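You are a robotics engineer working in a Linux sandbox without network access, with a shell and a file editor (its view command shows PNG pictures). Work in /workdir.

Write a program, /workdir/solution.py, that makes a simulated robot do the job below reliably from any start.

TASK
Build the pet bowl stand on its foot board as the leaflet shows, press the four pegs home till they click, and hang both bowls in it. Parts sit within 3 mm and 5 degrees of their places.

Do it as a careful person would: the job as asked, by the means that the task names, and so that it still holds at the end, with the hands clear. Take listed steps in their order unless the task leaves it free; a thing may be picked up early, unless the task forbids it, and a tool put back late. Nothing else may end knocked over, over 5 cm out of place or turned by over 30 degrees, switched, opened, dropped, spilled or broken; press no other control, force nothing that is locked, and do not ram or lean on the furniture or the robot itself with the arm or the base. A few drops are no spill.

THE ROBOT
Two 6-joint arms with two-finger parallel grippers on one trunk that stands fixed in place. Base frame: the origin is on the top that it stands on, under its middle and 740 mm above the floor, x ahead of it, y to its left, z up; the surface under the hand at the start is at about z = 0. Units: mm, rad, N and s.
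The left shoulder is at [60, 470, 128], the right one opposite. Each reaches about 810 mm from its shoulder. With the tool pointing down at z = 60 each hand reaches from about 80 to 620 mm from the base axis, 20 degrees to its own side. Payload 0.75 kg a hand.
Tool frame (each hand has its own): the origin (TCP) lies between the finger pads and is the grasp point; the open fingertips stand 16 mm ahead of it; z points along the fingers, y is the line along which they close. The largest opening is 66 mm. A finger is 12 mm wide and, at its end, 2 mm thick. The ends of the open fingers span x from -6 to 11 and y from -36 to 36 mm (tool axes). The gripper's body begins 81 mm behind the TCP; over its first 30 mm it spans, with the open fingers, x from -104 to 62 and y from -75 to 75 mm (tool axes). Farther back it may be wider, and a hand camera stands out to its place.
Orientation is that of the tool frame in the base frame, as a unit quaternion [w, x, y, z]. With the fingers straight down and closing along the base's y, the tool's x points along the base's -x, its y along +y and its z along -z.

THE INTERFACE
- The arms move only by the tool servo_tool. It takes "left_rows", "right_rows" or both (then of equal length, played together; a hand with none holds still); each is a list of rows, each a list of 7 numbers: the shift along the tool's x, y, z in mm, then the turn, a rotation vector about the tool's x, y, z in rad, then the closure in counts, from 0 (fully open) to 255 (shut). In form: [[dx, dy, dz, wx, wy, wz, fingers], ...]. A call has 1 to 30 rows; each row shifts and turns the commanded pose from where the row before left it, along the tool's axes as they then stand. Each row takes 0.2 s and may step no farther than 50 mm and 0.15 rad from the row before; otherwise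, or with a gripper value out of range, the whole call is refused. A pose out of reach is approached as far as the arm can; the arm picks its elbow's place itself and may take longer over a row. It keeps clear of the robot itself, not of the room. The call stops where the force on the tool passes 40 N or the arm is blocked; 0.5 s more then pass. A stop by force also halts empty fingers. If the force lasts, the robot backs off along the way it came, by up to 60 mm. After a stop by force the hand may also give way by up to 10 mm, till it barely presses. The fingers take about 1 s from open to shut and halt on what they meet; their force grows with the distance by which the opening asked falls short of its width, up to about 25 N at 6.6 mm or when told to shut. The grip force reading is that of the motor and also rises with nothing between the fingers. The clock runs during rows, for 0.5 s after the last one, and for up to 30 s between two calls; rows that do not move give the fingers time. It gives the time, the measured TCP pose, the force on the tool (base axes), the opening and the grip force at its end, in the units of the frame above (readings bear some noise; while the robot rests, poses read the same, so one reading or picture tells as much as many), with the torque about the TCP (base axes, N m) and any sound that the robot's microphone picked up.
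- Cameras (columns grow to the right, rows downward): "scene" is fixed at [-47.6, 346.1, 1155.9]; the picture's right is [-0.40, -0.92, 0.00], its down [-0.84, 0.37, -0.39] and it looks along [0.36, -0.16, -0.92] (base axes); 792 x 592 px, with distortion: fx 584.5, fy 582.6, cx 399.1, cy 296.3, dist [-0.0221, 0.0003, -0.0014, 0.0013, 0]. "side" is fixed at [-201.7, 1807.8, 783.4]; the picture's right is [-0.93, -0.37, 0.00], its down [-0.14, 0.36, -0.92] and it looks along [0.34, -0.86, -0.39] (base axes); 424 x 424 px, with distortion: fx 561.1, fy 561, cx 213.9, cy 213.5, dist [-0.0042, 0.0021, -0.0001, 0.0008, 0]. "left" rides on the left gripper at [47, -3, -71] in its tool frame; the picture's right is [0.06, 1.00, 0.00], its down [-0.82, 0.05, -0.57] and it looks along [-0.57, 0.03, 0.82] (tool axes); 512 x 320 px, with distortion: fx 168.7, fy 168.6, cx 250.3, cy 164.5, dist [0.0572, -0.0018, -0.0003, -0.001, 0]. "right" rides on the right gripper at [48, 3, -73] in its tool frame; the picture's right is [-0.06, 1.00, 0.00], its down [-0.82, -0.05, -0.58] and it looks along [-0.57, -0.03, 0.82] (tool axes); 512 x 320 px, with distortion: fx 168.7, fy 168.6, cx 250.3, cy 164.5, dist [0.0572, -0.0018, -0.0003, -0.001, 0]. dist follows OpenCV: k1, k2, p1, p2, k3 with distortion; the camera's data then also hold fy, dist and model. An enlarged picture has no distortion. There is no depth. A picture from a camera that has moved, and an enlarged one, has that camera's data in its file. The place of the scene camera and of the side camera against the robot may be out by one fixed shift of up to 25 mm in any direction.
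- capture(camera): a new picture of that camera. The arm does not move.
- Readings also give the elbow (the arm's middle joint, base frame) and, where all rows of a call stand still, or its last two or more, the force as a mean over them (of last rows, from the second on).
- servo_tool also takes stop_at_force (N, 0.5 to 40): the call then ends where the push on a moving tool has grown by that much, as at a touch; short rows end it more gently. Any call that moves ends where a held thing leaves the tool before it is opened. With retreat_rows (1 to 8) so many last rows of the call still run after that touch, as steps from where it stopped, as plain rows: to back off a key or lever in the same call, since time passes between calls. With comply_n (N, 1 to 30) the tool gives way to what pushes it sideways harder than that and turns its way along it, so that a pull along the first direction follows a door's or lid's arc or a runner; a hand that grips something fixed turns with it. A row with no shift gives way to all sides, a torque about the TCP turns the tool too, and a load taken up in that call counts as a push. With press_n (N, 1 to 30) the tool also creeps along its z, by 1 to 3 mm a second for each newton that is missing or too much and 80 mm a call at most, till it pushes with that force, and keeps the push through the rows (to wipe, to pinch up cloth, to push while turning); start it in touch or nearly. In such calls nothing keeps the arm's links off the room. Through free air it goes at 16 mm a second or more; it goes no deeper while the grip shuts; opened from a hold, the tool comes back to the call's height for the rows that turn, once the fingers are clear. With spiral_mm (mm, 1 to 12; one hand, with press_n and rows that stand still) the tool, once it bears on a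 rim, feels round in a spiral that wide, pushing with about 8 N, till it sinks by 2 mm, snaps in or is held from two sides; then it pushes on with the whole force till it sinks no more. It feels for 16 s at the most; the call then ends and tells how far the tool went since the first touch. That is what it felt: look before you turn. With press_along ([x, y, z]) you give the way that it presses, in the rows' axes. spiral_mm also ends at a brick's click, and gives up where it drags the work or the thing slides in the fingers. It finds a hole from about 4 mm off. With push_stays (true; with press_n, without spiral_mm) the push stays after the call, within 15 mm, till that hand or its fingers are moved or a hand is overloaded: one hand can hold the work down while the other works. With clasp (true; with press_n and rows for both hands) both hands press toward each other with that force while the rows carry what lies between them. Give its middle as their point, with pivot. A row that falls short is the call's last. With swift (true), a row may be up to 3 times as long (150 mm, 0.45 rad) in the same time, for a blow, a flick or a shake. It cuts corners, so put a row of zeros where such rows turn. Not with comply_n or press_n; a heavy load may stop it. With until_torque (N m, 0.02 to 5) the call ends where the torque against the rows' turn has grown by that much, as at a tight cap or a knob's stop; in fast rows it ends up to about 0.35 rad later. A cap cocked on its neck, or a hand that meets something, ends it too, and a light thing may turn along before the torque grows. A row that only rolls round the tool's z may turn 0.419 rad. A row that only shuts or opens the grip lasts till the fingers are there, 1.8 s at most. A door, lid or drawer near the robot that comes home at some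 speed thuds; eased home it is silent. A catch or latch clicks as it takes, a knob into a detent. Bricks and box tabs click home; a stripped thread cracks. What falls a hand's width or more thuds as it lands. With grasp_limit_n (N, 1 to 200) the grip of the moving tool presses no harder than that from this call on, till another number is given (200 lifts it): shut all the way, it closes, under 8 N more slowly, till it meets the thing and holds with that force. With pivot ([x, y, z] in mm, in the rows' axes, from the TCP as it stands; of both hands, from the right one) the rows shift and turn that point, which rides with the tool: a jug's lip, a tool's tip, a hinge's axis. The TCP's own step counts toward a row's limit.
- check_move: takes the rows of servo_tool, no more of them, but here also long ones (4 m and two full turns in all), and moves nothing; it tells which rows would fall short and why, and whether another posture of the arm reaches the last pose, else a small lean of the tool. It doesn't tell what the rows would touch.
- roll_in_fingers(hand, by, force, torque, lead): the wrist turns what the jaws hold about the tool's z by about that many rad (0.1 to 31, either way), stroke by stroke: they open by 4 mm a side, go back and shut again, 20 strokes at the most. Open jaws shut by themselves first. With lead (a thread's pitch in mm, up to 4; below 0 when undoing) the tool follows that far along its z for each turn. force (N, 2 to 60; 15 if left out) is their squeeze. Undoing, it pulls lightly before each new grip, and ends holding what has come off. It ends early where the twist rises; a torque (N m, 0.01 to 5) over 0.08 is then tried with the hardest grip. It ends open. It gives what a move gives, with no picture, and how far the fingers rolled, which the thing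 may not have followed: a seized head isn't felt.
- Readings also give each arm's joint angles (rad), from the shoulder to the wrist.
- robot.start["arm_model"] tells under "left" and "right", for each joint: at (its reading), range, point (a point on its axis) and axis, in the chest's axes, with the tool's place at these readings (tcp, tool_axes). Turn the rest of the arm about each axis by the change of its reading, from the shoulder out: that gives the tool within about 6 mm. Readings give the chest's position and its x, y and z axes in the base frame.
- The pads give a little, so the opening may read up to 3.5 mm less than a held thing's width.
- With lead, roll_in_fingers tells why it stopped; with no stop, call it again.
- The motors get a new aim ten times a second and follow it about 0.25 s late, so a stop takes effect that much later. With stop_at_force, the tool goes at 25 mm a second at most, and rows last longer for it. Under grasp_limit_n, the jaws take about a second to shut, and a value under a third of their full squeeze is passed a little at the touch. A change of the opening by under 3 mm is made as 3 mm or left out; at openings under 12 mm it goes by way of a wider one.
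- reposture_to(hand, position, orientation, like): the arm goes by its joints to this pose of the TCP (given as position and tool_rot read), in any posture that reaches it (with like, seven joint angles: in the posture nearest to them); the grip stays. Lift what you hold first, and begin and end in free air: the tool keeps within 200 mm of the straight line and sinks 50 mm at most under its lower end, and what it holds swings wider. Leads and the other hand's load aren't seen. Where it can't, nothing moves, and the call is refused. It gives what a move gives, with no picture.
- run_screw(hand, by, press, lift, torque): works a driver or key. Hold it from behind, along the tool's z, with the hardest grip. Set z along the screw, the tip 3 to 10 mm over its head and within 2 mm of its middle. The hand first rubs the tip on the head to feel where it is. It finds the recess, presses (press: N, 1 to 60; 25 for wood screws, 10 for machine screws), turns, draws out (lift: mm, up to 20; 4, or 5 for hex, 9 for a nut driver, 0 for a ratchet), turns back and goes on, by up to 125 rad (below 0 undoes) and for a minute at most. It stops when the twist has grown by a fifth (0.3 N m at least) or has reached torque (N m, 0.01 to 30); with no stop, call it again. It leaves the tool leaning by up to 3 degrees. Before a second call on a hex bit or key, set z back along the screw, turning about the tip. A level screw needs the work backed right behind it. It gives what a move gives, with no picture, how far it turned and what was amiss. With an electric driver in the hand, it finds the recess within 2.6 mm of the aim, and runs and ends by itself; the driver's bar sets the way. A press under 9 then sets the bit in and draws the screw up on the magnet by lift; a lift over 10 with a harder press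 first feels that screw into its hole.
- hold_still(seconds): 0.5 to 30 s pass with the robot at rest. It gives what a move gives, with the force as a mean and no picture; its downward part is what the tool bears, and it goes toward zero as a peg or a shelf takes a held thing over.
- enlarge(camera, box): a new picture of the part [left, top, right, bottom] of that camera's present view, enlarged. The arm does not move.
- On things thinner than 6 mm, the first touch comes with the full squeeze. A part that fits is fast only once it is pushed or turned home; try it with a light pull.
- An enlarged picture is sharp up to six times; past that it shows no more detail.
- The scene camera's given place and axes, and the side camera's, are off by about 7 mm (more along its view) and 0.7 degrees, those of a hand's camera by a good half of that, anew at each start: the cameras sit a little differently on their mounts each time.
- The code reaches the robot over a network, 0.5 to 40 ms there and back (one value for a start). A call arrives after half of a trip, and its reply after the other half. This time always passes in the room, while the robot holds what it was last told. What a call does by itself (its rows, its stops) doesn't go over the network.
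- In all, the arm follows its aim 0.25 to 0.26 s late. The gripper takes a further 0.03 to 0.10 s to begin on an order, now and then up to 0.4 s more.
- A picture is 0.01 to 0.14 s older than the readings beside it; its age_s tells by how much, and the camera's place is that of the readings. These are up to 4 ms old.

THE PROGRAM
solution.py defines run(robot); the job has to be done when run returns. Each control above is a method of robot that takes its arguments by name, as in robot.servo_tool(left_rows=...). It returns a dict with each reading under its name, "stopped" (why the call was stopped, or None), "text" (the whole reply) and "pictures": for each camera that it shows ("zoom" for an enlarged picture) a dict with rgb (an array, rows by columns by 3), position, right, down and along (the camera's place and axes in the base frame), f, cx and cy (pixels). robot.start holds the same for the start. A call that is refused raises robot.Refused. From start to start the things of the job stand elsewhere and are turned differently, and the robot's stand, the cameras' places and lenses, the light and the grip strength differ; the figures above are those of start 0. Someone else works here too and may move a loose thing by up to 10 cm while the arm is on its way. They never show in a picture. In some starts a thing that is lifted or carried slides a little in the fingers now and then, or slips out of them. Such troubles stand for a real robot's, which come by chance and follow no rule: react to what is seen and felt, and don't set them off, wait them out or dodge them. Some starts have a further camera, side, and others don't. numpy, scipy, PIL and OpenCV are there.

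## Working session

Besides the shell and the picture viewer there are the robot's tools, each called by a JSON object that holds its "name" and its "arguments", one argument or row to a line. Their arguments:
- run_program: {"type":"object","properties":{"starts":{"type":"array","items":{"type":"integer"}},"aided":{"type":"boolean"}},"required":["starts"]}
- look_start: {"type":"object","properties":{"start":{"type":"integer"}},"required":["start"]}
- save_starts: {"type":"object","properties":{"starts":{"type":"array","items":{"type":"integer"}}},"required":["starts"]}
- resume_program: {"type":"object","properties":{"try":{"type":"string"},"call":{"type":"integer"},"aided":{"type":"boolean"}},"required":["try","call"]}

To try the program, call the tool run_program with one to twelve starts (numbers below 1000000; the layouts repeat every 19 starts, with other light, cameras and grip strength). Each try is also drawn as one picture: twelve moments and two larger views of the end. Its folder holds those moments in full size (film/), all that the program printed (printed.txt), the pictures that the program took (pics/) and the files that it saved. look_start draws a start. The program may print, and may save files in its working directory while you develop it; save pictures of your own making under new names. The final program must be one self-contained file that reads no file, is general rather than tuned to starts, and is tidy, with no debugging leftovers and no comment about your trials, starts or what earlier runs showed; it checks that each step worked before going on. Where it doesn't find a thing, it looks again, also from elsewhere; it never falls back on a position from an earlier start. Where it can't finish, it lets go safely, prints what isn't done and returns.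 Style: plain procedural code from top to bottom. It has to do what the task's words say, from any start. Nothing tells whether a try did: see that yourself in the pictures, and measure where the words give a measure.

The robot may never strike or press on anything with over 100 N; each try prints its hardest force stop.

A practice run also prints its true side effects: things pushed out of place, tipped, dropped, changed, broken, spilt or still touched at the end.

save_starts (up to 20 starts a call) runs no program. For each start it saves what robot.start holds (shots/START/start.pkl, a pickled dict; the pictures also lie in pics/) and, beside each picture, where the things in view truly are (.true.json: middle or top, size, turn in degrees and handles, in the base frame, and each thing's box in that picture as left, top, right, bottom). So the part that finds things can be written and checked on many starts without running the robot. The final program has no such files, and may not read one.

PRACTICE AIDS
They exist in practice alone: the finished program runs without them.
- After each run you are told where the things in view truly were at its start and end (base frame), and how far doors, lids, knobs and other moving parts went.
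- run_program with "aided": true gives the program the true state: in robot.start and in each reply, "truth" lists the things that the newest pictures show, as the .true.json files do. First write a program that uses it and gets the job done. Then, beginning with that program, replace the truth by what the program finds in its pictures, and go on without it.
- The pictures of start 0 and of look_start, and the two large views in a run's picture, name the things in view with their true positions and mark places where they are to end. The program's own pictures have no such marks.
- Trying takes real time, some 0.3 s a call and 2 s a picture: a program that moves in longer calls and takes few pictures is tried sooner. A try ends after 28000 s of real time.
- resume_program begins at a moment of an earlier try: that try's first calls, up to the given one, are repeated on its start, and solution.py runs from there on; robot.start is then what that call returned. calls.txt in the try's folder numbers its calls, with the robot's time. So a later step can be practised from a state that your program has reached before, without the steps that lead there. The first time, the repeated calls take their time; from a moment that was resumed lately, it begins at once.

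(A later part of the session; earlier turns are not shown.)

```bash
cd /workdir && cat src/g_belief.py src/h_move.py
```

```text
# ---------------------------------------------------------------- where everything is: one Kalman filter over a tree of frames

state = {}
things = {}
arms = {}
WOBBLE, JITTER = doubt(0.7, 0.2), doubt(0.1, 0.03)


def hang(name, parent, T, cov, **more):
    """Enters a frame afresh, with its pose relative to its parent (None is the room)."""
    if name not in things:
        n = len(state['cov'])
        state['cov'] = np.pad(state['cov'], (0, 6))
        things[name] = dict(at=slice(n, n + 6), gain=np.eye(6))
    things[name].update(parent=parent, T=T, **more)
    at = things[name]['at']
    state['cov'][at], state['cov'][:, at] = 0, 0
    state['cov'][at, at] = cov


def loosen(name, cov):
    at = things[name]['at']
    state['cov'][at, at] += cov


def locate(name):
    return np.eye(4) if name is None else locate(things[name]['parent']) @ things[name]['T']


def sensitivity(name):
    """How the filter's errors move a frame, in its own axes."""
    if name is None:
        return np.zeros((6, len(state['cov'])))
    thing = things[name]
    J = adjoint(inv(thing['T'])) @ sensitivity(thing['parent'])
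    J[:, thing['at']] += thing['gain']
    return J


def relative(name, frame):
    """The pose of one frame in another, its sensitivity and its covariance."""
    T = inv(locate(frame)) @ locate(name)
    H = sensitivity(name) - adjoint(inv(T)) @ sensitivity(frame)
    return T, H, H @ state['cov'] @ H.T


def rehang(name, parent, cov):
    """Lets a frame ride with another parent from now on, keeping what is known of it."""
    T, H, _ = relative(name, parent)
    P, at = state['cov'], things[name]['at']
    P[at] = H @ P
    P[:, at] = P @ H.T
    things[name].update(parent=parent, T=T)
    loosen(name, cov)


def correct(H, info, pull):
    """The filter's update for a measurement given by its information matrix and vector."""
    P = state['cov']
    K = P @ H.T @ np.linalg.inv(np.eye(6) + info @ H @ P @ H.T)
    P = P - K @ info @ H @ P
    state['cov'], change = (P + P.T) / 2, K @ pull
    for thing in things.values():
        thing['T'] = thing['T'] @ twist(thing['gain'] @ change[thing['at']])
    for hand, arm in arms.items():
        arm['offsets'] = arm['offsets'] + change[things[hand + ' arm']['at']]


def expect(name, frame, T, cov):
    """Tells the filter about where a frame must be in another."""
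    now, H, _ = relative(name, frame)
    info = np.linalg.inv(cov)
    correct(H, info, info @ untwist(inv(now) @ T))


def note_joints(hand, q):
    """Takes in a joint reading. What the arm's model misses changes as the arm travels."""
    arm, node, tool = arms[hand], things[hand + ' arm'], things[hand]
    T = fk(hand, q + arm['offsets'])
    far, angle = gap(T, node['T'])
    keep = np.exp(-far / 400 - angle / 80)
    arm['q'], node['T'] = q, T
    node['gain'] = np.kron(np.eye(2), T[:3, :3].T) @ jacobian(hand, q + arm['offsets'])
    tool['T'] = twist(keep * untwist(tool['T']))
    state['cov'][tool['at']] *= keep
    state['cov'][:, tool['at']] *= keep
    loosen(hand, (1 - keep ** 2) * WOBBLE + min(1.0, far + 3 * angle) * JITTER)


def parts(*kinds):
    return [name for name, thing in things.items() if 'kind' in thing and (not kinds or thing['kind'] in kinds)]


def kind_of(name):
    return things[name]['kind']


def held(hand):
    return next((name for name in parts() if things[name]['parent'] == hand), None)


def joints(hand):
    return arms[hand]['q'] + arms[hand]['offsets']


def part_bodies(name, T=None):
    T = locate(name) if T is None else T
    return [(s, T @ U) for s, U in HULLS[kind_of(name)]]


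def arm_bodies(hand, q=None, width=None, load=None):
    """The solids of an arm and of its load, given as (part, pose in the tool's frame)."""
    base = things[hand + ' base']['T']
    upper, fore, _, tool = (base @ T for T in link_frames(hand, joints(hand) if q is None else q))
    tool = tool @ things[hand]['T']
    bodies = [(UPPER_ARM, upper), (FOREARM, fore)] + hand_bodies(tool, arms[hand]['width'] if width is None else width)
    return (part_bodies(load[0], tool @ load[1]) if load else []) + bodies


def room_bodies(skip=()):
    """Everything but the arms and the parts named."""
    fixed = [(s, things[hand + ' base']['T'] @ pose(SHOULDER[hand])) for hand in SIDE for s in PEDESTAL]
    loose = [body for name in parts() if name not in skip and not things[name]['lost'] for body in part_bodies(name)]
    return [(s, np.eye(4)) for s in (BENCH_TOP, POST, NEXT_BENCH)] + fixed + state['fixtures'] + loose


# ---------------------------------------------------------------- looking

def take_picture(camera, points=None, most=6.0):
    """A picture, enlarged so far that it just shows the points."""
    robot, lens, frame = state['robot'], state['lens'][camera], camera + ' camera'
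    size, zoom = np.array(lens['rgb'].shape[1::-1]), 1.0
    if points is not None:
        uv = project(dict(lens, T=locate(frame)), points).clip(0, size)
        zoom = min(most, (size / (np.ptp(uv, axis=0) + 6)).min())
    if zoom > 1.15:
        corner = ((uv.min(0) + uv.max(0) - size / zoom) / 2).clip(0, size - size / zoom)
        picture = robot.enlarge(camera=camera, box=[int(v) for v in np.r_[corner, corner + size / zoom]])['pictures']['zoom']
    else:
        picture = robot.capture(camera=camera)['pictures'][camera]
    view = as_view(picture)
    if camera in SIDE:
        q = ik(camera, view['T'] @ inv(arms[camera]['mount']), arms[camera]['q'])
        if q is not None and np.abs(q - arms[camera]['q']).max() < 0.03:
            note_joints(camera, q)
    return dict(view, T=locate(frame), frame=frame, grey=lens['grey'])


def screens(view, name):
    """The walls that may stand between a picture's camera and a part."""
    walls = [walls_of(room_bodies([name])[1:], -0.3)]
    for hand in SIDE:
        own, bodies = view['frame'] == hand + ' camera', arm_bodies(hand)
        margin = 0.7 if own else 0.7 + 2 * np.sqrt(np.diag(relative(hand, view['frame'])[2])[:3].max())
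        walls.append(walls_of(bodies[:-1] if own else bodies, min(margin, 6)))
    walls, reach = np.concatenate(walls), np.linalg.norm(SHAPES[kind_of(name)]['half']) + 25
    h = heights(walls, [view['T'][:3, 3], locate(name)[:3, 3]])
    return walls[~((h[..., 0] > 0) & (h[..., 1] > reach)).any(1) & (h[..., 0].max(1) > 0)]


def observe(view, name, shape=None, least=0.6):
    """Matches a part's edges in a picture and corrects the filter: True or False, None if it hardly shows."""
    view['T'], T = locate(view['frame']), locate(name)
    shape, walls = (shape, None) if shape else (SHAPES[kind_of(name)], screens(view, name))
    alike = [other for other in parts() if other != name and not things[other]['lost'] and SHAPES[kind_of(other)]['material'] == shape['material']]
    view['backdrop'] = walls_of([body for other in alike for body in part_bodies(other)])
    P, N, outline, _, _, scale, _ = edges_in_view(view, shape, T, walls)
    if outline.sum() < 12 or scale[outline].sum() < 25:
        return None
    _, H, cov = relative(name, view['frame'])
    prior = 2 * cov + doubt(0.4, 0.2)
    across = np.c_[N, np.cross(P, N)]
    U, unsure = T, np.sqrt(((across @ prior) * across).sum(1).mean())
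    if unsure > 1.6:
        U = search(view, shape, T, prior, walls, 900 if unsure > 6 else 300)[0]
    U, post, share = refine([view], shape, U, T, prior, walls, min(1.5, 1.2 * unsure))
    shift = untwist(inv(T) @ U)
    if share < least or shift @ np.linalg.solve(prior, shift) > 30:
        return False
    info = np.linalg.inv(post) - np.linalg.inv(prior)
    extent = np.square(shape['half'])
    soften = np.linalg.inv(np.eye(6) + info @ doubt(0.15, np.degrees(0.3 / np.sqrt(extent.sum() - extent))))
    correct(H, soften @ info, soften @ np.linalg.solve(post, shift))
    return True


def look(camera, names, points=None, most=6.0):
    """Takes a picture and observes these parts in it, in their order."""
    view = take_picture(camera, points, most)
    return {name: observe(view, name) for name in names if not things[name]['lost']}


def nearby(camera, count=4):
    """The parts that look largest from a camera."""
    view = dict(state['lens'][camera], T=locate(camera + ' camera'))
    seen = {name: apply(inv(view['T']), locate(name)[:3, 3]) for name in parts() if not things[name]['lost']}
    size = {name: max(SHAPES[kind_of(name)]['half']) / np.linalg.norm(p) for name, p in seen.items()
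            if p[2] > 30 and in_picture(view, pixels(view, p), -40)}
    return sorted(size, key=size.get, reverse=True)[:count]


def corners_of(name, grow=0.0):
    return apply(locate(name), (np.array(list(np.ndindex(2, 2, 2))) * 2 - 1) * np.add(SHAPES[kind_of(name)]['half'], grow))


# ---------------------------------------------------------------- moving joints that stick

STIFFNESS = np.array([43., 265, 227, 10.4, 37, 10.4])
LAG_MEAN = np.array([[0, 0, 2.5, 0], [0, -20, 9, 6], [-2.5, 0, 7.5, 0], [0, 0, 2.5, 0], [0, 0, 3, 0], [0, 0, 2.5, 0]]) * 1e-3
LAG_SPREAD = np.array([[2, 0, 2, 0], [6, 6, 4, 4], [4, 3, 3, 2], [3, 0, 2, 0], [3, 0, 2, 0], [3, 0, 2, 0]]) * 1e-3
LAG_DRIFT = np.array([1, 3, 2.5, 2, 2.5, 1.5]) * 1e-3
RESTING = np.array([-0.5, -0.7, 2.05, 0, 1.6, 0])
PARKED = np.array([-1.75, 0.3, 0.78, 0, 1.7, 0])


def lag_terms(q, ways):
    """A joint trails its command by a sag and, the way it moves, by friction; both grow with the reach."""
    fore = FORE * np.sin(q[1] + q[2])
    reach = np.array([0, (UPPER * np.sin(q[1] + CRANK) + fore) / 400, fore / 300, 0, 0, 0])
    return np.column_stack([np.ones(6), reach, ways, ways * reach])


def lag(hand, q, ways):
    return (lag_terms(q, ways) * arms[hand]['lag']).sum(1)


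def learn_lag(hand, aim, ways, travel):
    arm = arms[hand]
    terms, miss = lag_terms(arm['q'], ways), aim - arm['q'] - lag(hand, arm['q'], ways)
    for j, (h, P) in enumerate(zip(terms, arm['lag cov'])):
        P[0, 0] += LAG_DRIFT[j] ** 2 * min(1.0, 0.03 + travel / 150)
        if ways[j]:
            gain = P @ h / (h @ P @ h + 2e-3 ** 2)
            arm['lag'][j] += gain * np.clip(miss[j], -0.012, 0.012)
            P -= np.outer(gain, h @ P)


def note_reply(reply):
    state['reply'] = reply
    for hand, arm in arms.items():
        note_joints(hand, read_joints(reply, hand))
        arm['width'] = reply[hand + '_gripper_width']


def play(aims, **options):
    """Commands each hand through its list of joint angles; tells why the call stopped, if it did."""
    poses = {hand: [arms[hand]['aim']] + [fk(hand, q) for q in qs] for hand, qs in aims.items()}
    rows = {hand: [] for hand in aims}
    for i in range(max(map(len, aims.values()))):
        ends = {hand: (P[min(i, len(P) - 1)], P[min(i + 1, len(P) - 1)]) for hand, P in poses.items()}
        n = 1 + int(max(np.max(np.divide(gap(A, B), (49, 8.4))) for A, B in ends.values()))
        for hand, (A, B) in ends.items():
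            for k in range(n):
                step = untwist(inv(blend(A, B, k / n)) @ blend(A, B, (k + 1) / n))
                rows[hand].append([float(v) for v in step] + [arms[hand]['closure']])
    for first in range(0, max(map(len, rows.values())), 30):
        reply = state['robot'].servo_tool(**{hand + '_rows': r[first:first + 30] for hand, r in rows.items()}, **options)
        note_reply(reply)
        if reply['stopped']:
            for hand in aims:
                arms[hand].update(aim=read_pose(reply, hand), adrift=True)
            return reply['stopped']
    for hand, P in poses.items():
        arms[hand]['aim'] = P[-1]
    return None


def reset_command(hand):
    """In free air, makes the arm's commanded pose known again."""
    arm = arms[hand]
    q = arm['q'] + lag(hand, arm['q'], np.zeros(6))
    T = fk(hand, q)
    x, y, z, w = Rotation.from_matrix(T[:3, :3]).as_quat()
    try:
        note_reply(state['robot'].reposture_to(hand=hand, position=T[:3, 3].tolist(), orientation=[float(v) for v in (w, x, y, z)],
                                               like=np.insert(q, 2, 0).tolist()))
        arm.update(aim=T, adrift=False)
    except state['robot'].Refused:
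        arm['lag cov'][:, 0, 0] += 0.01 ** 2


def paced(hand, path, pace):
    """Commands for a path of true joint angles, eased in and out, and the way each joint ends up moving."""
    path = np.array([joints(hand)] + list(path)) - arms[hand]['offsets']
    poses = [fk(hand, q) for q in path]
    along = np.r_[0, np.cumsum([np.max(np.divide(gap(A, B), (46, 7.8))) + 1e-9 for A, B in zip(poses, poses[1:])])]
    n = int(np.ceil(along[-1] / pace + 1.2))
    speed = np.minimum(1, np.minimum((np.arange(n) + 1) / 1.7, (n - np.arange(n)) / 2.7))
    qs = np.column_stack([np.interp(np.r_[0, np.cumsum(speed)] / speed.sum(), along / along[-1], column) for column in path.T])
    ways = np.sign(np.diff(qs, axis=0)) * (np.abs(np.diff(qs, axis=0)) > 3e-4)
    aims = [q + lag(hand, q, way) for q, way in zip(qs[1:], ways)]
    return aims + aims[-1:], ways[-1] * (np.abs(qs[-1] - qs[max(0, n - 3)]) > 0.008)


def follow(paths, pace=1.0, free=True, **options):
    """Moves each hand along its path; only in free air does this teach the lags."""
    plans = {hand: paced(hand, path, pace) for hand, path in paths.items()}
    before = {hand: locate(hand) for hand in paths}
    stopped = play({hand: aims for hand, (aims, _) in plans.items()}, **options)
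    for hand, (aims, ways) in plans.items():
        if free and not stopped:
            learn_lag(hand, aims[-1], ways, gap(before[hand], locate(hand))[0])
    return stopped


def flange_goal(hand, T):
    return inv(things[hand + ' base']['T']) @ T @ inv(things[hand]['T'])


def solve(hand, T, near=None, margin=0.12):
    """True joint angles for a tool pose, well within the limits and away from the singular postures."""
    q = ik(hand, flange_goal(hand, T), near)
    if q is None or (q < Q_MIN + margin).any() or (q > Q_MAX - margin).any() or q[2] < 0.3 + 1.5 * margin or q[4] < 2.5 * margin:
        return None
    return q


def straight(hand, q, A, B, margin=0.12):
    """The joint path that takes the tool in a line from A, where the arm is at q, to B."""
    path, n = [], 1 + int(np.max(np.divide(gap(A, B), (15, 5))))
    for i in range(n):
        last, q = q, solve(hand, blend(A, B, (i + 1) / n), q, margin)
        if q is None or np.abs(q - last).max() > 0.4:
            return None
        path.append(q)
    return path


def slide(hand, T, pace=0.5, **options):
    """Moves the tool in a line to T; tells what went wrong, if anything."""
    path = straight(hand, joints(hand), locate(hand), T, 0.03)
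    return follow({hand: path}, pace, **options) if path else 'out of reach'


def shortfall(hand, T, point):
    now = locate(hand)
    return np.r_[apply(T, point) - apply(now, point), rotvec(T @ inv(now))]


def settle(hand, T, point, within, tries=5):
    """Nudges the joints till a point of the tool is where T puts it, to within (level mm, height mm, tilt and turn in degrees)."""
    arm, boost = arms[hand], np.zeros(6)
    limit = np.r_[within[0], within[0], within[1], np.radians([within[2], within[2], within[3]])]
    for attempt in range(tries + 1):
        miss = shortfall(hand, T, point)
        good = np.abs(miss) < limit
        if good.all() or attempt == tries:
            return good.all()
        J, q = jacobian(hand, joints(hand), point), arm['q']
        step = np.zeros(6)
        if not good[3:].all():
            step = np.linalg.solve(J, miss)
            step[3:] *= np.abs(step[3:]) > 0.5 * limit[3:].min()
        if good[2]:
            miss[2] = 0
        step[:3] = np.linalg.solve(J[:3, :3], miss[:3] - J[:3, 3:] @ step[3:])
        step[:3] *= np.abs(step[:3]) * np.linalg.norm(J[:3, :3] / limit[:3, None], axis=0) > 0.4
        step *= min(1.0, 0.06 / np.abs(step).max(initial=1e-9))
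        ways = np.sign(step)
        aim = q + step + lag(hand, q, ways) + ways * np.maximum(boost * ways, 0)
        if play({hand: [aim, aim]}):
            return False
        moved = (arm['q'] - q) * ways > 0.001
        boost = np.where(moved, 0, ways * (np.maximum(boost * ways, 0) + 0.0015))
        learn_lag(hand, aim, ways * moved, 0)


def set_fingers(hand, width):
    arms[hand]['closure'] = int(np.clip(round((66 - width) / 0.2588), 0, 255))


def grip(hand, width):
    """Opens or shuts the fingers with the arm at rest, and tells the opening they come to."""
    set_fingers(hand, width)
    note_reply(state['robot'].servo_tool(**{hand + '_rows': [[0, 0, 0, 0, 0, 0, arms[hand]['closure']]]}))
    return arms[hand]['width']


# ---------------------------------------------------------------- finding a free way

def load_of(hand):
    return (held(hand), things[held(hand)]['T']) if held(hand) else None


def obstacles(hand, skip=()):
    return walls_of(room_bodies([held(hand), *skip]) + arm_bodies(OTHER[hand]))


def room_at(hand, q, walls, width=None, load=None, enough=40.0):
    """The clearance of an arm at q; its upper arm, which starts at its own pedestal, is left out."""
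    return clearance([b for b in arm_bodies(hand, q, width, load) if b[0] is not UPPER_ARM], walls, enough)


def route(hand, goal, start=None, skip=()):
    """A joint path to the goal that keeps clear of everything: the direct one, or one arched over it."""
    start = joints(hand) if start is None else start
    walls, load = obstacles(hand, skip), load_of(hand)
    width = max(arms[hand]['width'], 0 if load else 66 - 0.2588 * arms[hand]['closure'])
    ends = [room_at(hand, q, walls, width, load) for q in (start, goal)]
    tips = [fk(hand, q)[:3, 3] for q in (start, goal)]
    n = 8 + int(np.abs((goal - start) * [500, 500, 400, 200, 200, 120]).max() / 20)
    s, rng = np.linspace(0, 1, n + 1)[1:, None], np.random.default_rng(1)
    arch = np.minimum(1, np.minimum(s, 1 - s) / 0.3)
    arch = arch * (2 - arch)
    bulges = [np.array([0, -a, -b, 0, 0, 0]) for a, b in ((0, 0), (0.08, 0.05), (0.16, 0.1), (0.3, 0.1), (0.3, -0.15), (0.45, 0.2), (0.6, -0.1))]
    bulges += list(rng.normal([0, -0.35, 0, 0, 0, 0], [0.3, 0.25, 0.3, 0.3, 0.3, 0.3], (40, 6)))
    for wanted in (25, 12):
        for i, bulge in enumerate(bulges):
            share = s if i == 0 else s * s * (3 - 2 * s)
            path = start + share * (goal - start) + arch * bulge
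            if (path < Q_MIN + 0.08).any() or (path > Q_MAX - 0.08).any() or path[:, 2].min() < 0.35 or path[:, 4].min() < min(0.25, start[4]):
                continue
            for q in path[rng.permutation(n)]:
                tip = fk(hand, q)[:3, 3]
                need = min([wanted] + [end - 2 + 0.15 * np.linalg.norm(tip - p) for end, p in zip(ends, tips)])
                if room_at(hand, q, walls, width, load, need + 1) < need:
                    break
            else:
                return list(path)
    return None


def travel(hand, goal, skip=()):
    """Takes an arm through free air to true joint angles; tells what went wrong, if anything."""
    if arms[hand]['adrift'] and room_at(hand, joints(hand), obstacles(hand), None, load_of(hand)) > 15:
        reset_command(hand)
    if np.abs(goal - joints(hand)).max() < 0.02:
        return None
    path = route(hand, goal, skip=skip)
    return follow({hand: path}) if path else 'no free way'


def withdraw(posture, hands=tuple(SIDE)):
    """Takes the arms, together if that is safe, to a posture out of the way."""
    hands = [hand for hand in hands if np.abs(posture - joints(hand)).max() > 0.15]
    paths = {hand: route(hand, posture) for hand in hands if not arms[hand]['adrift']}
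    if len(paths) == 2 and all(paths.values()) and all(min(SIDE[h] * -fk(h, q)[1, 3] for q in paths[h]) > 120 for h in SIDE):
        follow(paths)
    for hand in hands + hands[:1]:
        if np.abs(posture - joints(hand)).max() > 0.15:
            travel(hand, posture)
```

```bash
cd /workdir && cat src/j_plan.py src/i_map.py
```

```text
# ---------------------------------------------------------------- where the parts belong, and how they can be held

def seat_table():
    """The seats in the leaflet's order: pose on the board, depth of the fit, and the points of earlier seats that take the part."""
    seats = []

    def add(kind, x, y, z, yaw, depth, mates):
        seats.append(dict(kind=kind, T=pose((x, y, z)) @ turned(EZ, yaw), depth=depth, mates=[(m, np.r_[p, z]) for m, p in mates]))

    add('board', 0, 0, 0, 0, 0, [])
    for (x, y), yaw in zip(CORNERS, (0, 270, 90, 180)):
        add('leg', x, y, 48.7, yaw, 16.8, [(0, (x - 20, y)), (0, (x + 20, y))])
    for y, yaw, legs in ((-66, 0, (1, 3)), (66, 180, (2, 4))):
        add('long rail', 0, y, 88.2, yaw, 28, zip(legs, [(-134, y), (134, y)]))
    for x, legs in ((-145, (1, 2)), (145, (3, 4))):
        add('end rail', x, 0, 88.2, 90, 28, zip(legs, [(x, -55), (x, 55)]))
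    add('cross rail', 0, 0, 92.2, 90, 20, [(5, (0, -61)), (6, (0, 61))])
    add('top', 0, 0, 109.2, 0, 0, enumerate(CORNERS, 1))
    for x, y in CORNERS:
        add('peg', x, y, 109.2, 0, 28, [(10, (x - 20, y)), (10, (x + 20, y))])
    for x, y in BOWL_HOLES:
        add('bowl', x, y, 97.5, 0, 39, [(10, (x - 20, y)), (10, (x + 20, y))])
    return seats


SEATS = seat_table()
PINCH = np.array([4.3, 0, 10])
SPINS = [rot(EZ * k * np.pi / 12) for k in range(24)]
ALIKE = {'end rail': HALF_TURNS, 'cross rail': HALF_TURNS, 'top': HALF_TURNS, 'peg': SPINS, 'bowl': SPINS}
LET_GO_ABOVE = {'peg': 6, 'bowl': 13}


def seat_pose(index, foot=None):
    """Where a part has to go, given where the parts that take it (or just the one under a foot) really are."""
    seat, board = SEATS[index], locate('board')
    meant = np.array([p for _, p in seat['mates']])
    found = np.array([apply(inv(board) @ locate(state['seated'][m]) @ inv(SEATS[m]['T']), p) for m, p in seat['mates']])
    a, b = meant - meant.mean(0), found - found.mean(0)
    yaw = np.arctan2(np.cross(a, b)[:, 2].sum(), (a * b).sum())
    used = slice(None) if foot is None else [np.linalg.norm(meant - apply(seat['T'], foot), axis=1).argmin()]
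    return board @ pose(found[used].mean(0), rot(EZ * yaw)) @ pose(-meant[used].mean(0)) @ seat['T']


def pinches(point, inward, across, width, pitches, cost=0.0):
    """Tool poses in a part's frame that pinch a point from one side, at some pitches and either way round."""
    return [dict(T=facing(point, inward, way * across) @ turned(EY, pitch) @ pose(-PINCH), width=width, cost=cost)
            for way in (1, -1) for pitch in pitches]


def grasp_list(kind):
    fan, grasps = (0, -20, 20, -35, 35), []
    if kind == 'leg':
        for across in (EX, EY):
            grasps += pinches((0, 0, 20), -EZ, across, 30, (0, -20, 20, -35, 35, -50, 50))
            for way in (1, -1):
                grasps += pinches((0, 0, -17), way * np.cross(across, EZ), across, 30, fan)
    elif 'rail' in kind:
        height = SHAPES[kind]['half'][2]
        for x, cost in ((-18, 0), (18, 0), (-60, 0.5), (60, 0.5)) if kind == 'long rail' else ((0, 0), (-28, 0.4), (28, 0.4)):
            for way in (1, -1) if kind == 'long rail' else (1,):
                grasps += pinches((x, 0, way * (14 - height) / 2), -way * EZ, EY, 14, fan, cost)
                grasps += pinches((x, way * 3, 0), -way * EY, EZ, 2 * height, fan, cost)
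    elif kind == 'top':
        grasps = pinches((0, 0, 2.5), -EZ, EX, 27.5, (0, -12, 12, -24, 24, -34, 34))
    elif kind == 'peg':
        for pitch in (0, 20, 42, 60, 80, 100, 120):
            grasps += [dict(g, T=g['T'] @ pose(-1.5 * EZ)) for g in pinches((0, 0, 14), -EZ, EY, 18, (pitch, -pitch) if pitch else (0,))
                       if g['T'][1, 1] > 0]
    elif kind == 'bowl':
        grasps = pinches((58, 0, 15), -EZ, EX, 10, (0, -15, 15, -28, 28))
    hull = walls_of(HULLS[kind])
    return [g for g in grasps if clearance(hand_bodies(g['T'], 66)[8:], hull) > 6]


GRASPS = {kind: grasp_list(kind) for kind in SHAPES}


# ---------------------------------------------------------------- planning a part's way into its seat

STANDOFF = 65


def backed(T, distance):
    return T @ pose(-EZ * distance)


def raised(T, height):
    return pose(EZ * height) @ T


def tilt_of(T):
    return np.degrees(np.arccos(np.clip(-T[2, 2], -1, 1)))


def strain(q):
    """How awkward a posture is: stretched out, or with the wrist straight, folded or wrung."""
    return (3 * max(0, 0.95 - q[2]) + 2 * max(0, 0.7 - q[4]) + 3 * max(0, q[4] - 1.85)
            + 0.5 * max(0, abs(q[3]) - 0.8) + 0.2 * max(0, abs(q[5]) - 2))


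def stances(hand, grasp, poses, lift, fuss):
    """The ways a hand can reach a part at one of these poses, back off and lift it, as (cost, pose's number, postures), best first."""
    found = []
    for i, P in enumerate(poses):
        T = P @ grasp['T']
        q = solve(hand, T) if tilt_of(T) < 53 and abs(T[2, 1]) < 0.45 else None
        others = [] if q is None else [solve(hand, U, q, 0.07) for U in (backed(T, STANDOFF), raised(T, lift))]
        if others and all(o is not None and np.abs(o - q).max() < 0.8 for o in others):
            cost = grasp['cost'] + fuss * (tilt_of(T) / 45) ** 2 + 2 * T[2, 1] ** 2 + max(map(strain, [q] + others))
            found.append((cost, i, [q] + others))
    return sorted(found, key=lambda f: f[0])


def crowding(hand, grasp, postures, walls):
    """The widest opening for which there is room at the postures, and what the lack of room costs."""
    bodies = [arm_bodies(hand, q, 66) for q in postures]
    body = min(clearance(b[1:2] + b[10:], walls, 22) for b in bodies)
    for extra in (28, 18, 11) if body > 7 else ():
        opening = min(66, grasp['width'] + extra)
        fingers = arm_bodies(hand, postures[0], opening)[2:10]
        tips, sides = clearance(fingers, walls, 8), clearance([(s, raised(T, 5)) for s, T in fingers], walls, 8)
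        if tips > 0.3 and sides > min(4, extra / 5):
            return opening, (22 - body) / 20 + (28 - extra) / 30
    return None, np.inf


def best_stance(hand, grasp, poses, lift, fuss, walls):
    """The least costly stance for which there is room: (cost, pose's number, opening), or None."""
    best = None
    for cost, i, postures in stances(hand, grasp, poses, lift, fuss)[:12]:
        if best is None or cost < best[0]:
            opening, more = crowding(hand, grasp, postures, walls(i))
            if opening and (best is None or cost + more < best[0]):
                best = cost + more, i, opening
    return best


def meeting(name, giver, held_by, taken_by, walls):
    """The cost of passing a part from one hand to the other, and its pose for that."""
    G = {giver: held_by['T'], OTHER[giver]: taken_by['T']}
    wide = [min(66, g['width'] + 24) for g in (held_by, taken_by)]
    room = min(clearance(hand_bodies(backed(held_by['T'], a), wide[0] if a else held_by['width']),
                         walls_of(hand_bodies(backed(taken_by['T'], b), wide[1])), 18) for a, b in ((0, 0), (0, 30), (5, 0), (30, 0)))
    across, down = G['right'][:3, 2] - G['left'][:3, 2], G['right'][:3, 2] + G['left'][:3, 2]
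    if room < 8 or np.linalg.norm(across) < 0.5:
        return np.inf, None
    middle = (G['left'][:3, 3] + G['right'][:3, 3]) / 2
    centred, found = inv(facing(middle, -down + 1e-3 * G['left'][:3, 0], across)), []
    for x, y, z, pitch, roll in itertools.product((270, 350), (0, -70, 70), (220, 290), (0, -30, 25), (0, -20, 20)):
        M = pose((x, y, z)) @ turned(EY, pitch) @ turned(EX, roll) @ centred
        qs = [(hand, solve(hand, backed(M @ G[hand], d), None, 0.15)) for hand in SIDE for d in (0, STANDOFF)]
        if all(q is not None for _, q in qs) and all(np.abs(qs[k][1] - qs[k + 1][1]).max() < 0.8 for k in (0, 2)):
            found.append((sum(strain(q) for _, q in qs) / 2 + z / 1000 + abs(pitch) / 300 + abs(roll) / 200, M, qs))
    for cost, M, qs in sorted(found, key=lambda f: f[0])[:25]:
        apart = clearance(arm_bodies(*qs[0], 66)[:2], walls_of(arm_bodies(*qs[2], 66)))
        if apart > 30 and clearance(part_bodies(name, M), walls) > 30 and all(room_at(hand, q, walls, 66) > 30 for hand, q in qs):
            return 0.8 + cost + (18 - room) / 15, M
    return np.inf, None


def free_spots(name, walls):
    """Poses in which a part could be put down on the bench, well clear of the rest."""
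    rng, rest, spots = np.random.default_rng(0), SHAPES[kind_of(name)]['rests'][0], []
    for x, y, yaw in rng.uniform((130, -330, 0), (520, 330, 360), (1500, 3)):
        M = pose((x, y, 0)) @ turned(EZ, yaw) @ rest
        if len(spots) < 160 and clearance(part_bodies(name, M), walls[1:], 30) >= 30:
            spots.append(M)
    return spots


def plan(kind, seats):
    """The first step of the best way to bring some part of a kind into one of these seats, or None if there is no way."""
    grasps, alike = list(GRASPS[kind]), [pose(R=R) for R in ALIKE.get(kind, [np.eye(3)])]
    holder = next((hand for hand in SIDE if held(hand)), None)
    names = [held(holder)] if holder else [n for n in parts(kind) if not things[n]['lost'] and n not in state['seated'].values()]
    if not names:
        return None
    around = functools.cache(lambda name: walls_of(room_bodies([name])))
    room = around(names[0] if holder else None)
    nodes = list(itertools.product(SIDE, range(len(grasps))))
    shunned = lambda *key: state['mishaps'].get(key, 0)

    if holder:
        grasps.append(dict(T=inv(things[names[0]]['T']), width=arms[holder]['width'], cost=0))
        starts = {(holder, len(grasps) - 1): (0, None)}
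    else:
        starts, lying_at = {}, [(name, S) for name in names for S in alike]
        poses = [locate(name) @ S for name, S in lying_at]
        for hand, g in nodes:
            best = best_stance(hand, grasps[g], poses, 50, 0.4, lambda i: around(lying_at[i][0]))
            if best:
                name, S = lying_at[best[1]]
                starts[hand, g] = best[0] + shunned(name, hand, g), dict(do='pick', hand=hand, name=name, grasp=dict(grasps[g], T=S @ grasps[g]['T']),
                                                                         opening=best[2], blame=(name, hand, g))

    goals = [(index, S) for index in seats for S in alike]
    goal_poses = [raised(P, LET_GO_ABOVE.get(kind, 0)) @ S for P in map(seat_pose, seats) for S in alike]
    ends = {}
    for hand, g in nodes + list(starts) * bool(holder):
        best = best_stance(hand, grasps[g], goal_poses, SEATS[seats[0]]['depth'] + 30, 1.5, lambda i: room)
        if best:
            index, S = goals[best[1]]
            ends[hand, g] = best[0] + shunned(index, hand), dict(do='place', hand=hand, seat=index, turn=inv(S), opening=best[2], blame=(index, hand))

    spots = functools.cache(lambda: free_spots(names[0], room))

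    @functools.cache
    def on_bench(node):
        found = {}
        for cost, i, postures in stances(node[0], grasps[node[1]], [M @ S for M in spots() for S in alike], 50, 0.4):
            found.setdefault(i // len(alike), (cost, i % len(alike), postures))
        return found

    @functools.cache
    def link(a, b):
        options = [(np.inf, None)]
        if a[0] != b[0] and kind in ('leg', 'long rail', 'end rail', 'cross rail'):
            for S in alike:
                taken_by = dict(grasps[b[1]], T=S @ grasps[b[1]]['T'])
                cost, M = meeting(names[0], a[0], grasps[a[1]], taken_by, room)
                options.append((cost, dict(do='pass', hand=a[0], at=M, grasp=taken_by, blame=(kind, b))))
        shared = sorted(on_bench(a).keys() & on_bench(b).keys(), key=lambda i: on_bench(a)[i][0] + on_bench(b)[i][0])
        for i in shared[:8]:
            fits = [crowding(n[0], grasps[n[1]], on_bench(n)[i][2], room) for n in (a, b)]
            if fits[0][0] and fits[1][0]:
                cost = 0.8 + sum(fit[1] + on_bench(n)[i][0] for fit, n in zip(fits, (a, b)))
                options.append((cost, dict(do='put down', hand=a[0], at=spots()[i] @ alike[on_bench(a)[i][1]], opening=fits[0][0], blame=(kind, b))))
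                break
        cost, step = min(options, key=lambda option: option[0])
        return cost + shunned(kind, b), step

    chains = [(starts[a][0] + ends[a][0], [a]) for a in starts if a in ends]
    chains += [(starts[a][0] + ends[b][0] + 1.0, [a, b]) for a in starts for b in ends if a != b]
    best, tried = (np.inf, None), 0
    for relay in (False, True):
        if relay:
            tried = 0
            chains = [(starts[a][0] + ends[b][0] + grasps[m[1]]['cost'] + 2.0, [a, m, b]) for a in starts for b in ends for m in nodes]
        for bound, chain in sorted(chains, key=lambda c: c[0]):
            if bound >= best[0] or (best[1] and tried > 25):
                break
            tried += 1
            cost = starts[chain[0]][0] + ends[chain[-1]][0]
            for a, b in zip(chain, chain[1:]):
                cost += link(a, b)[0] if cost < best[0] else 0
            if cost < best[0]:
                best = cost, chain
    if best[1] is None:
        return None
    chain = best[1]
    return dict(starts[chain[0]][1] or (link(*chain[:2]) if len(chain) > 1 else ends[chain[0]])[1], cost=best[0], chain=chain)


# ---------------------------------------------------------------- the survey, and getting to know the arms

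WOOD = ['top', 'leg', 'long rail', 'end rail', 'cross rail']
AT_REST = (1e3, 1e3, 0.15), (0.1, 0.1, 1e3)


def begin(robot):
    """Sets up the filter from the first readings."""
    for table in (state, things, arms):
        table.clear()
    lenses = {camera: as_view(robot.start['pictures'][camera]) for camera in ('scene', 'left', 'right')}
    state.update(robot=robot, reply=robot.start, cov=np.zeros((0, 0)), lens=lenses, fixtures=[], seated={0: 'board'}, mishaps={})
    for lens in lenses.values():
        lens['grey'] = bench_colour(lens)
    hang('scene camera', None, lenses['scene']['T'], doubt((14, 14, 18), 0.8))
    for hand in SIDE:
        q = read_joints(robot.start, hand)
        T, mount = fk(hand, q), inv(fk(hand, q)) @ lenses[hand]['T']
        arms[hand] = dict(q=q, offsets=np.zeros(6), mount=mount, width=robot.start[hand + '_gripper_width'], closure=0, aim=T, adrift=True,
                          lag=LAG_MEAN.copy(), **{'lag cov': np.array([np.diag(s ** 2) for s in LAG_SPREAD])})
        hang(hand + ' base', None, np.eye(4), spread(np.eye(4), (6, 6, 3), (0.15, 0.15, 0.4), pose(SHOULDER[hand])))
        hang(hand + ' arm', hand + ' base', T, np.diag(np.radians([0.01, 0.4, 0.5, 2.2, 2.2, 2.2]) ** 2))
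        hang(hand, hand + ' arm', np.eye(4), WOBBLE)
        hang(hand + ' camera', hand, mount, doubt((3.2, 3.2, 5.5), 0.5))
        hang(hand + ' fingers', hand, np.eye(4), doubt(0.01, 0.01))
    note_reply(robot.start)


def bench_picture():
    """The whole bench from the scene camera, put together from enlarged pictures."""
    lens = dict(state['lens']['scene'], T=locate('scene camera'))
    uv = project(lens, np.array(list(itertools.product(range(BENCH[0], BENCH[1], 20), range(BENCH[2], BENCH[3], 20), [0.0]))))
    uv, size = uv[in_picture(lens, uv)], np.array(lens['rgb'].shape[1::-1]) / 2.4
    lo, hi = uv.min(0), np.maximum(uv.max(0), uv.min(0) + size)
    starts = [np.linspace(a, b - s, int(np.ceil((b - a) / (s - 12)))) for a, b, s in zip(lo, hi, size)]
    boxes = [np.r_[c, c + size] for c in map(np.array, itertools.product(*starts)) if ((uv > c) & (uv < c + size)).all(1).any()]
    tiles = [as_view(state['robot'].enlarge(camera='scene', box=[int(v) for v in b])['pictures']['zoom']) for b in boxes]
    return dict(stitch(tiles), T=lens['T'], frame='scene camera', grey=lens['grey'])


def unexplained(view, skip=()):
    """The pixels of the bench that no known part covers."""
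    area = np.zeros(view['rgb'].shape[:2], np.uint8)
    cv2.fillConvexPoly(area, project(view, [(BENCH[i], BENCH[j], 0) for i, j in ((0, 2), (0, 3), (1, 3), (1, 2))]).astype(np.int32), 1)
    for name in parts():
        if not things[name]['lost'] and kind_of(name) not in skip:
            cv2.fillConvexPoly(area, hull_pixels(view, SHAPES[kind_of(name)], locate(name), 2), 0)
    for body, T in state['fixtures']:
        cv2.fillConvexPoly(area, cv2.convexHull(project(view, apply(T, body['skin'])).clip(-1e4, 1e4).astype(np.int32)), 0)
    return area


def missing(kind):
    """The names of a kind's parts whose place is not known."""
    names = [f'{kind} {i + 1}' if SHAPES[kind]['count'] > 1 else kind for i in range(SHAPES[kind]['count'])]
    return [name for name in names if name not in things or things[name]['lost']]


def enter(view, kind, T, rest):
    """Enters a part found at T, where it must lie as rest does but for a level shift and turn."""
    name, camera = missing(kind)[0], locate(view['frame'])
    cov = spread(T, (1, 1, 30), 1e-3, facing(T[:3, 3], T[:3, 3] - camera[:3, 3], EY)) + spread(T, 1e-3, (2, 2, 1))
    hang(name, view['frame'], inv(camera) @ T, cov, kind=kind, lost=False, lead=0.0)
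    rehang(name, None, 0)
    turn = (T @ inv(rest))[:3, :3]
    level = pose(T[:3, 3] * [1, 1, 0], rot(EZ * np.arctan2(turn[1, 0] - turn[0, 1], turn[0, 0] + turn[1, 1]))) @ rest
    expect(name, None, level, spread(level, *AT_REST) + (kind == 'peg') * doubt(0.3, 2))
    observe(view, name)
    return name


def settle_twin(view, name):
    """Turns a part's frame so that its slots or its notch agree with the pictures so far; tells if it had to."""
    view['T'], shape, walls = locate(view['frame']), SHAPES[kind_of(name)], screens(view, name)
    scores = np.array([edge_support(view, shape, locate(name) @ pose(R=R), walls) for R in shape['twins']])
    scores[0] += things[name]['lead']
    turn_frame(name, pose(R=shape['twins'][scores.argmax()]))
    things[name]['lead'] = np.diff(np.sort(scores))[-1]
    return scores.argmax() > 0


def turn_frame(name, turn):
    at, A = things[name]['at'], adjoint(inv(turn))
    things[name]['T'] = things[name]['T'] @ turn
    state['cov'][at] = A @ state['cov'][at]
    state['cov'][:, at] = state['cov'][:, at] @ A.T


def find_standing_pegs(view):
    """Pegs in their holder show as dark heads over its holes."""
    view['T'] = locate(view['frame'])
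    T, ring = locate('holder'), np.array(ring_points(EZ * 20, 6.5, 1, 1))[:, :3]
    bare = np.median(sample(view['rgb'], project(view, apply(T, [(x, 0, 10) for x in (-80, -44, 0, 44, 80)]))), 0)
    for x, y in HOLDER_HOLES:
        U = pose(apply(T, (x, y, 0)) * [1, 1, 0] + EZ * 25)
        head = np.median(sample(view['rgb'], project(view, apply(U, ring))), 0)
        known = any(gap(locate(name), U)[0] < 10 for name in parts('peg') if not things[name]['lost'])
        if head[1] < 0.65 * bare[1] and missing('peg') and not known:
            enter(view, 'peg', U, pose(EZ * 25))


def gather(view, kinds, level=0.0):
    """Enters the missing parts of these kinds that a picture from above shows lying at a level."""
    kinds = [kind for kind in kinds if missing(kind)]
    if kinds:
        view.update(T=locate(view['frame']), backdrop=None)
        loose = min(1.0, np.trace(relative(view['frame'], None)[2][3:5, 3:5]) / np.radians(1) ** 2)
        for hit in find_parts(view, kinds, unexplained(view, ['board', 'top'] if level else []), level, loose):
            if missing(hit['kind']):
                name = enter(view, hit['kind'], locate(view['frame']) @ hit['seen'], hit['rest'])
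                if 'twins' in SHAPES[hit['kind']]:
                    close = take_picture('scene', corners_of(name, 5))
                    observe(close, name)
                    settle_twin(close, name)


def survey():
    """With the arms out of the way, checks the loose parts and looks for those that are missing."""
    withdraw(PARKED)
    view = bench_picture()
    for name in parts():
        if not things[name]['lost'] and things[name]['parent'] is None and observe(view, name) is False:
            things[name]['lost'] = True
    for kinds in (['board'], ['holder'], WOOD, ['bowl']):
        gather(view, kinds)
    if not missing('holder'):
        find_standing_pegs(view)
    gather(view, ['peg'])
    state['fixtures'] = state['fixtures'] or find_leaflet(view, unexplained(view))


def viewpoint(hand, target, distance, avoid=()):
    """A posture from which a hand's camera sees a point clear of the fingers, unlike the postures to avoid."""
    rng, walls, best = np.random.default_rng(len(avoid)), obstacles(hand), None
    mount = things[hand + ' camera']['T'][:3, 3]
    for _ in range(300):
        toward = unit(target - SHOULDER[hand])
        T = facing((0, 0, 0), toward * rng.uniform(0, 1.2) - EZ + rng.normal(0, 0.45, 3), rng.normal(size=3))
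        T[:3, 3] = target - T[:3, :3] @ (mount + unit([-0.15, 0, 1]) * distance * rng.uniform(0.9, 1.4))
        q = solve(hand, T, margin=0.2)
        if q is None or abs(q[3]) > 1.6 or T[2, 3] < 130 or T[2, 2] > -0.5:
            continue
        unlike = min([np.linalg.norm((q - other)[3:]) for other in avoid], default=0)
        cost = np.abs(q - joints(hand)).max() + np.linalg.norm(T[:3, 3] - target) / 200 - 2 * min(unlike, 1.3)
        if (best is None or cost < best[0]) and room_at(hand, q, walls, 66, load_of(hand)) > 30:
            best = cost, q
    return None if best is None else best[1]


def calibrate(hand):
    """Learns how a hand's camera sits, from its fingers, and how the arm misreads, from known parts; tells if that worked."""
    postures, good = [], 0
    own = sorted(parts(*WOOD), key=lambda name: np.linalg.norm(locate(name)[:3, 3] - SHOULDER[hand] - [250, 150 * SIDE[hand], 0]))
    for name in ['board', 'board'] + own[:1] + ['board'] * 3:
        q = viewpoint(hand, locate(name)[:3, 3], 260, postures)
        if q is None or travel(hand, q):
            continue
        postures.append(q)
        view = take_picture(hand)
        if np.trace(relative(hand + ' camera', hand)[2][:3, :3]) > 0.5:
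            for width in (14, 34):
                shape = finger_shape(grip(hand, width))
                observe(dict(take_picture(hand), open=view['rgb']), hand + ' fingers', shape, 0.75)
            grip(hand, 66)
        if observe(view, name, least=0.7):
            good += 1
            for other in nearby(hand, 5):
                if other != name:
                    observe(view, other, least=0.7)
        if good == 3:
            break
    withdraw(RESTING, [hand])
    return good >= 2
```

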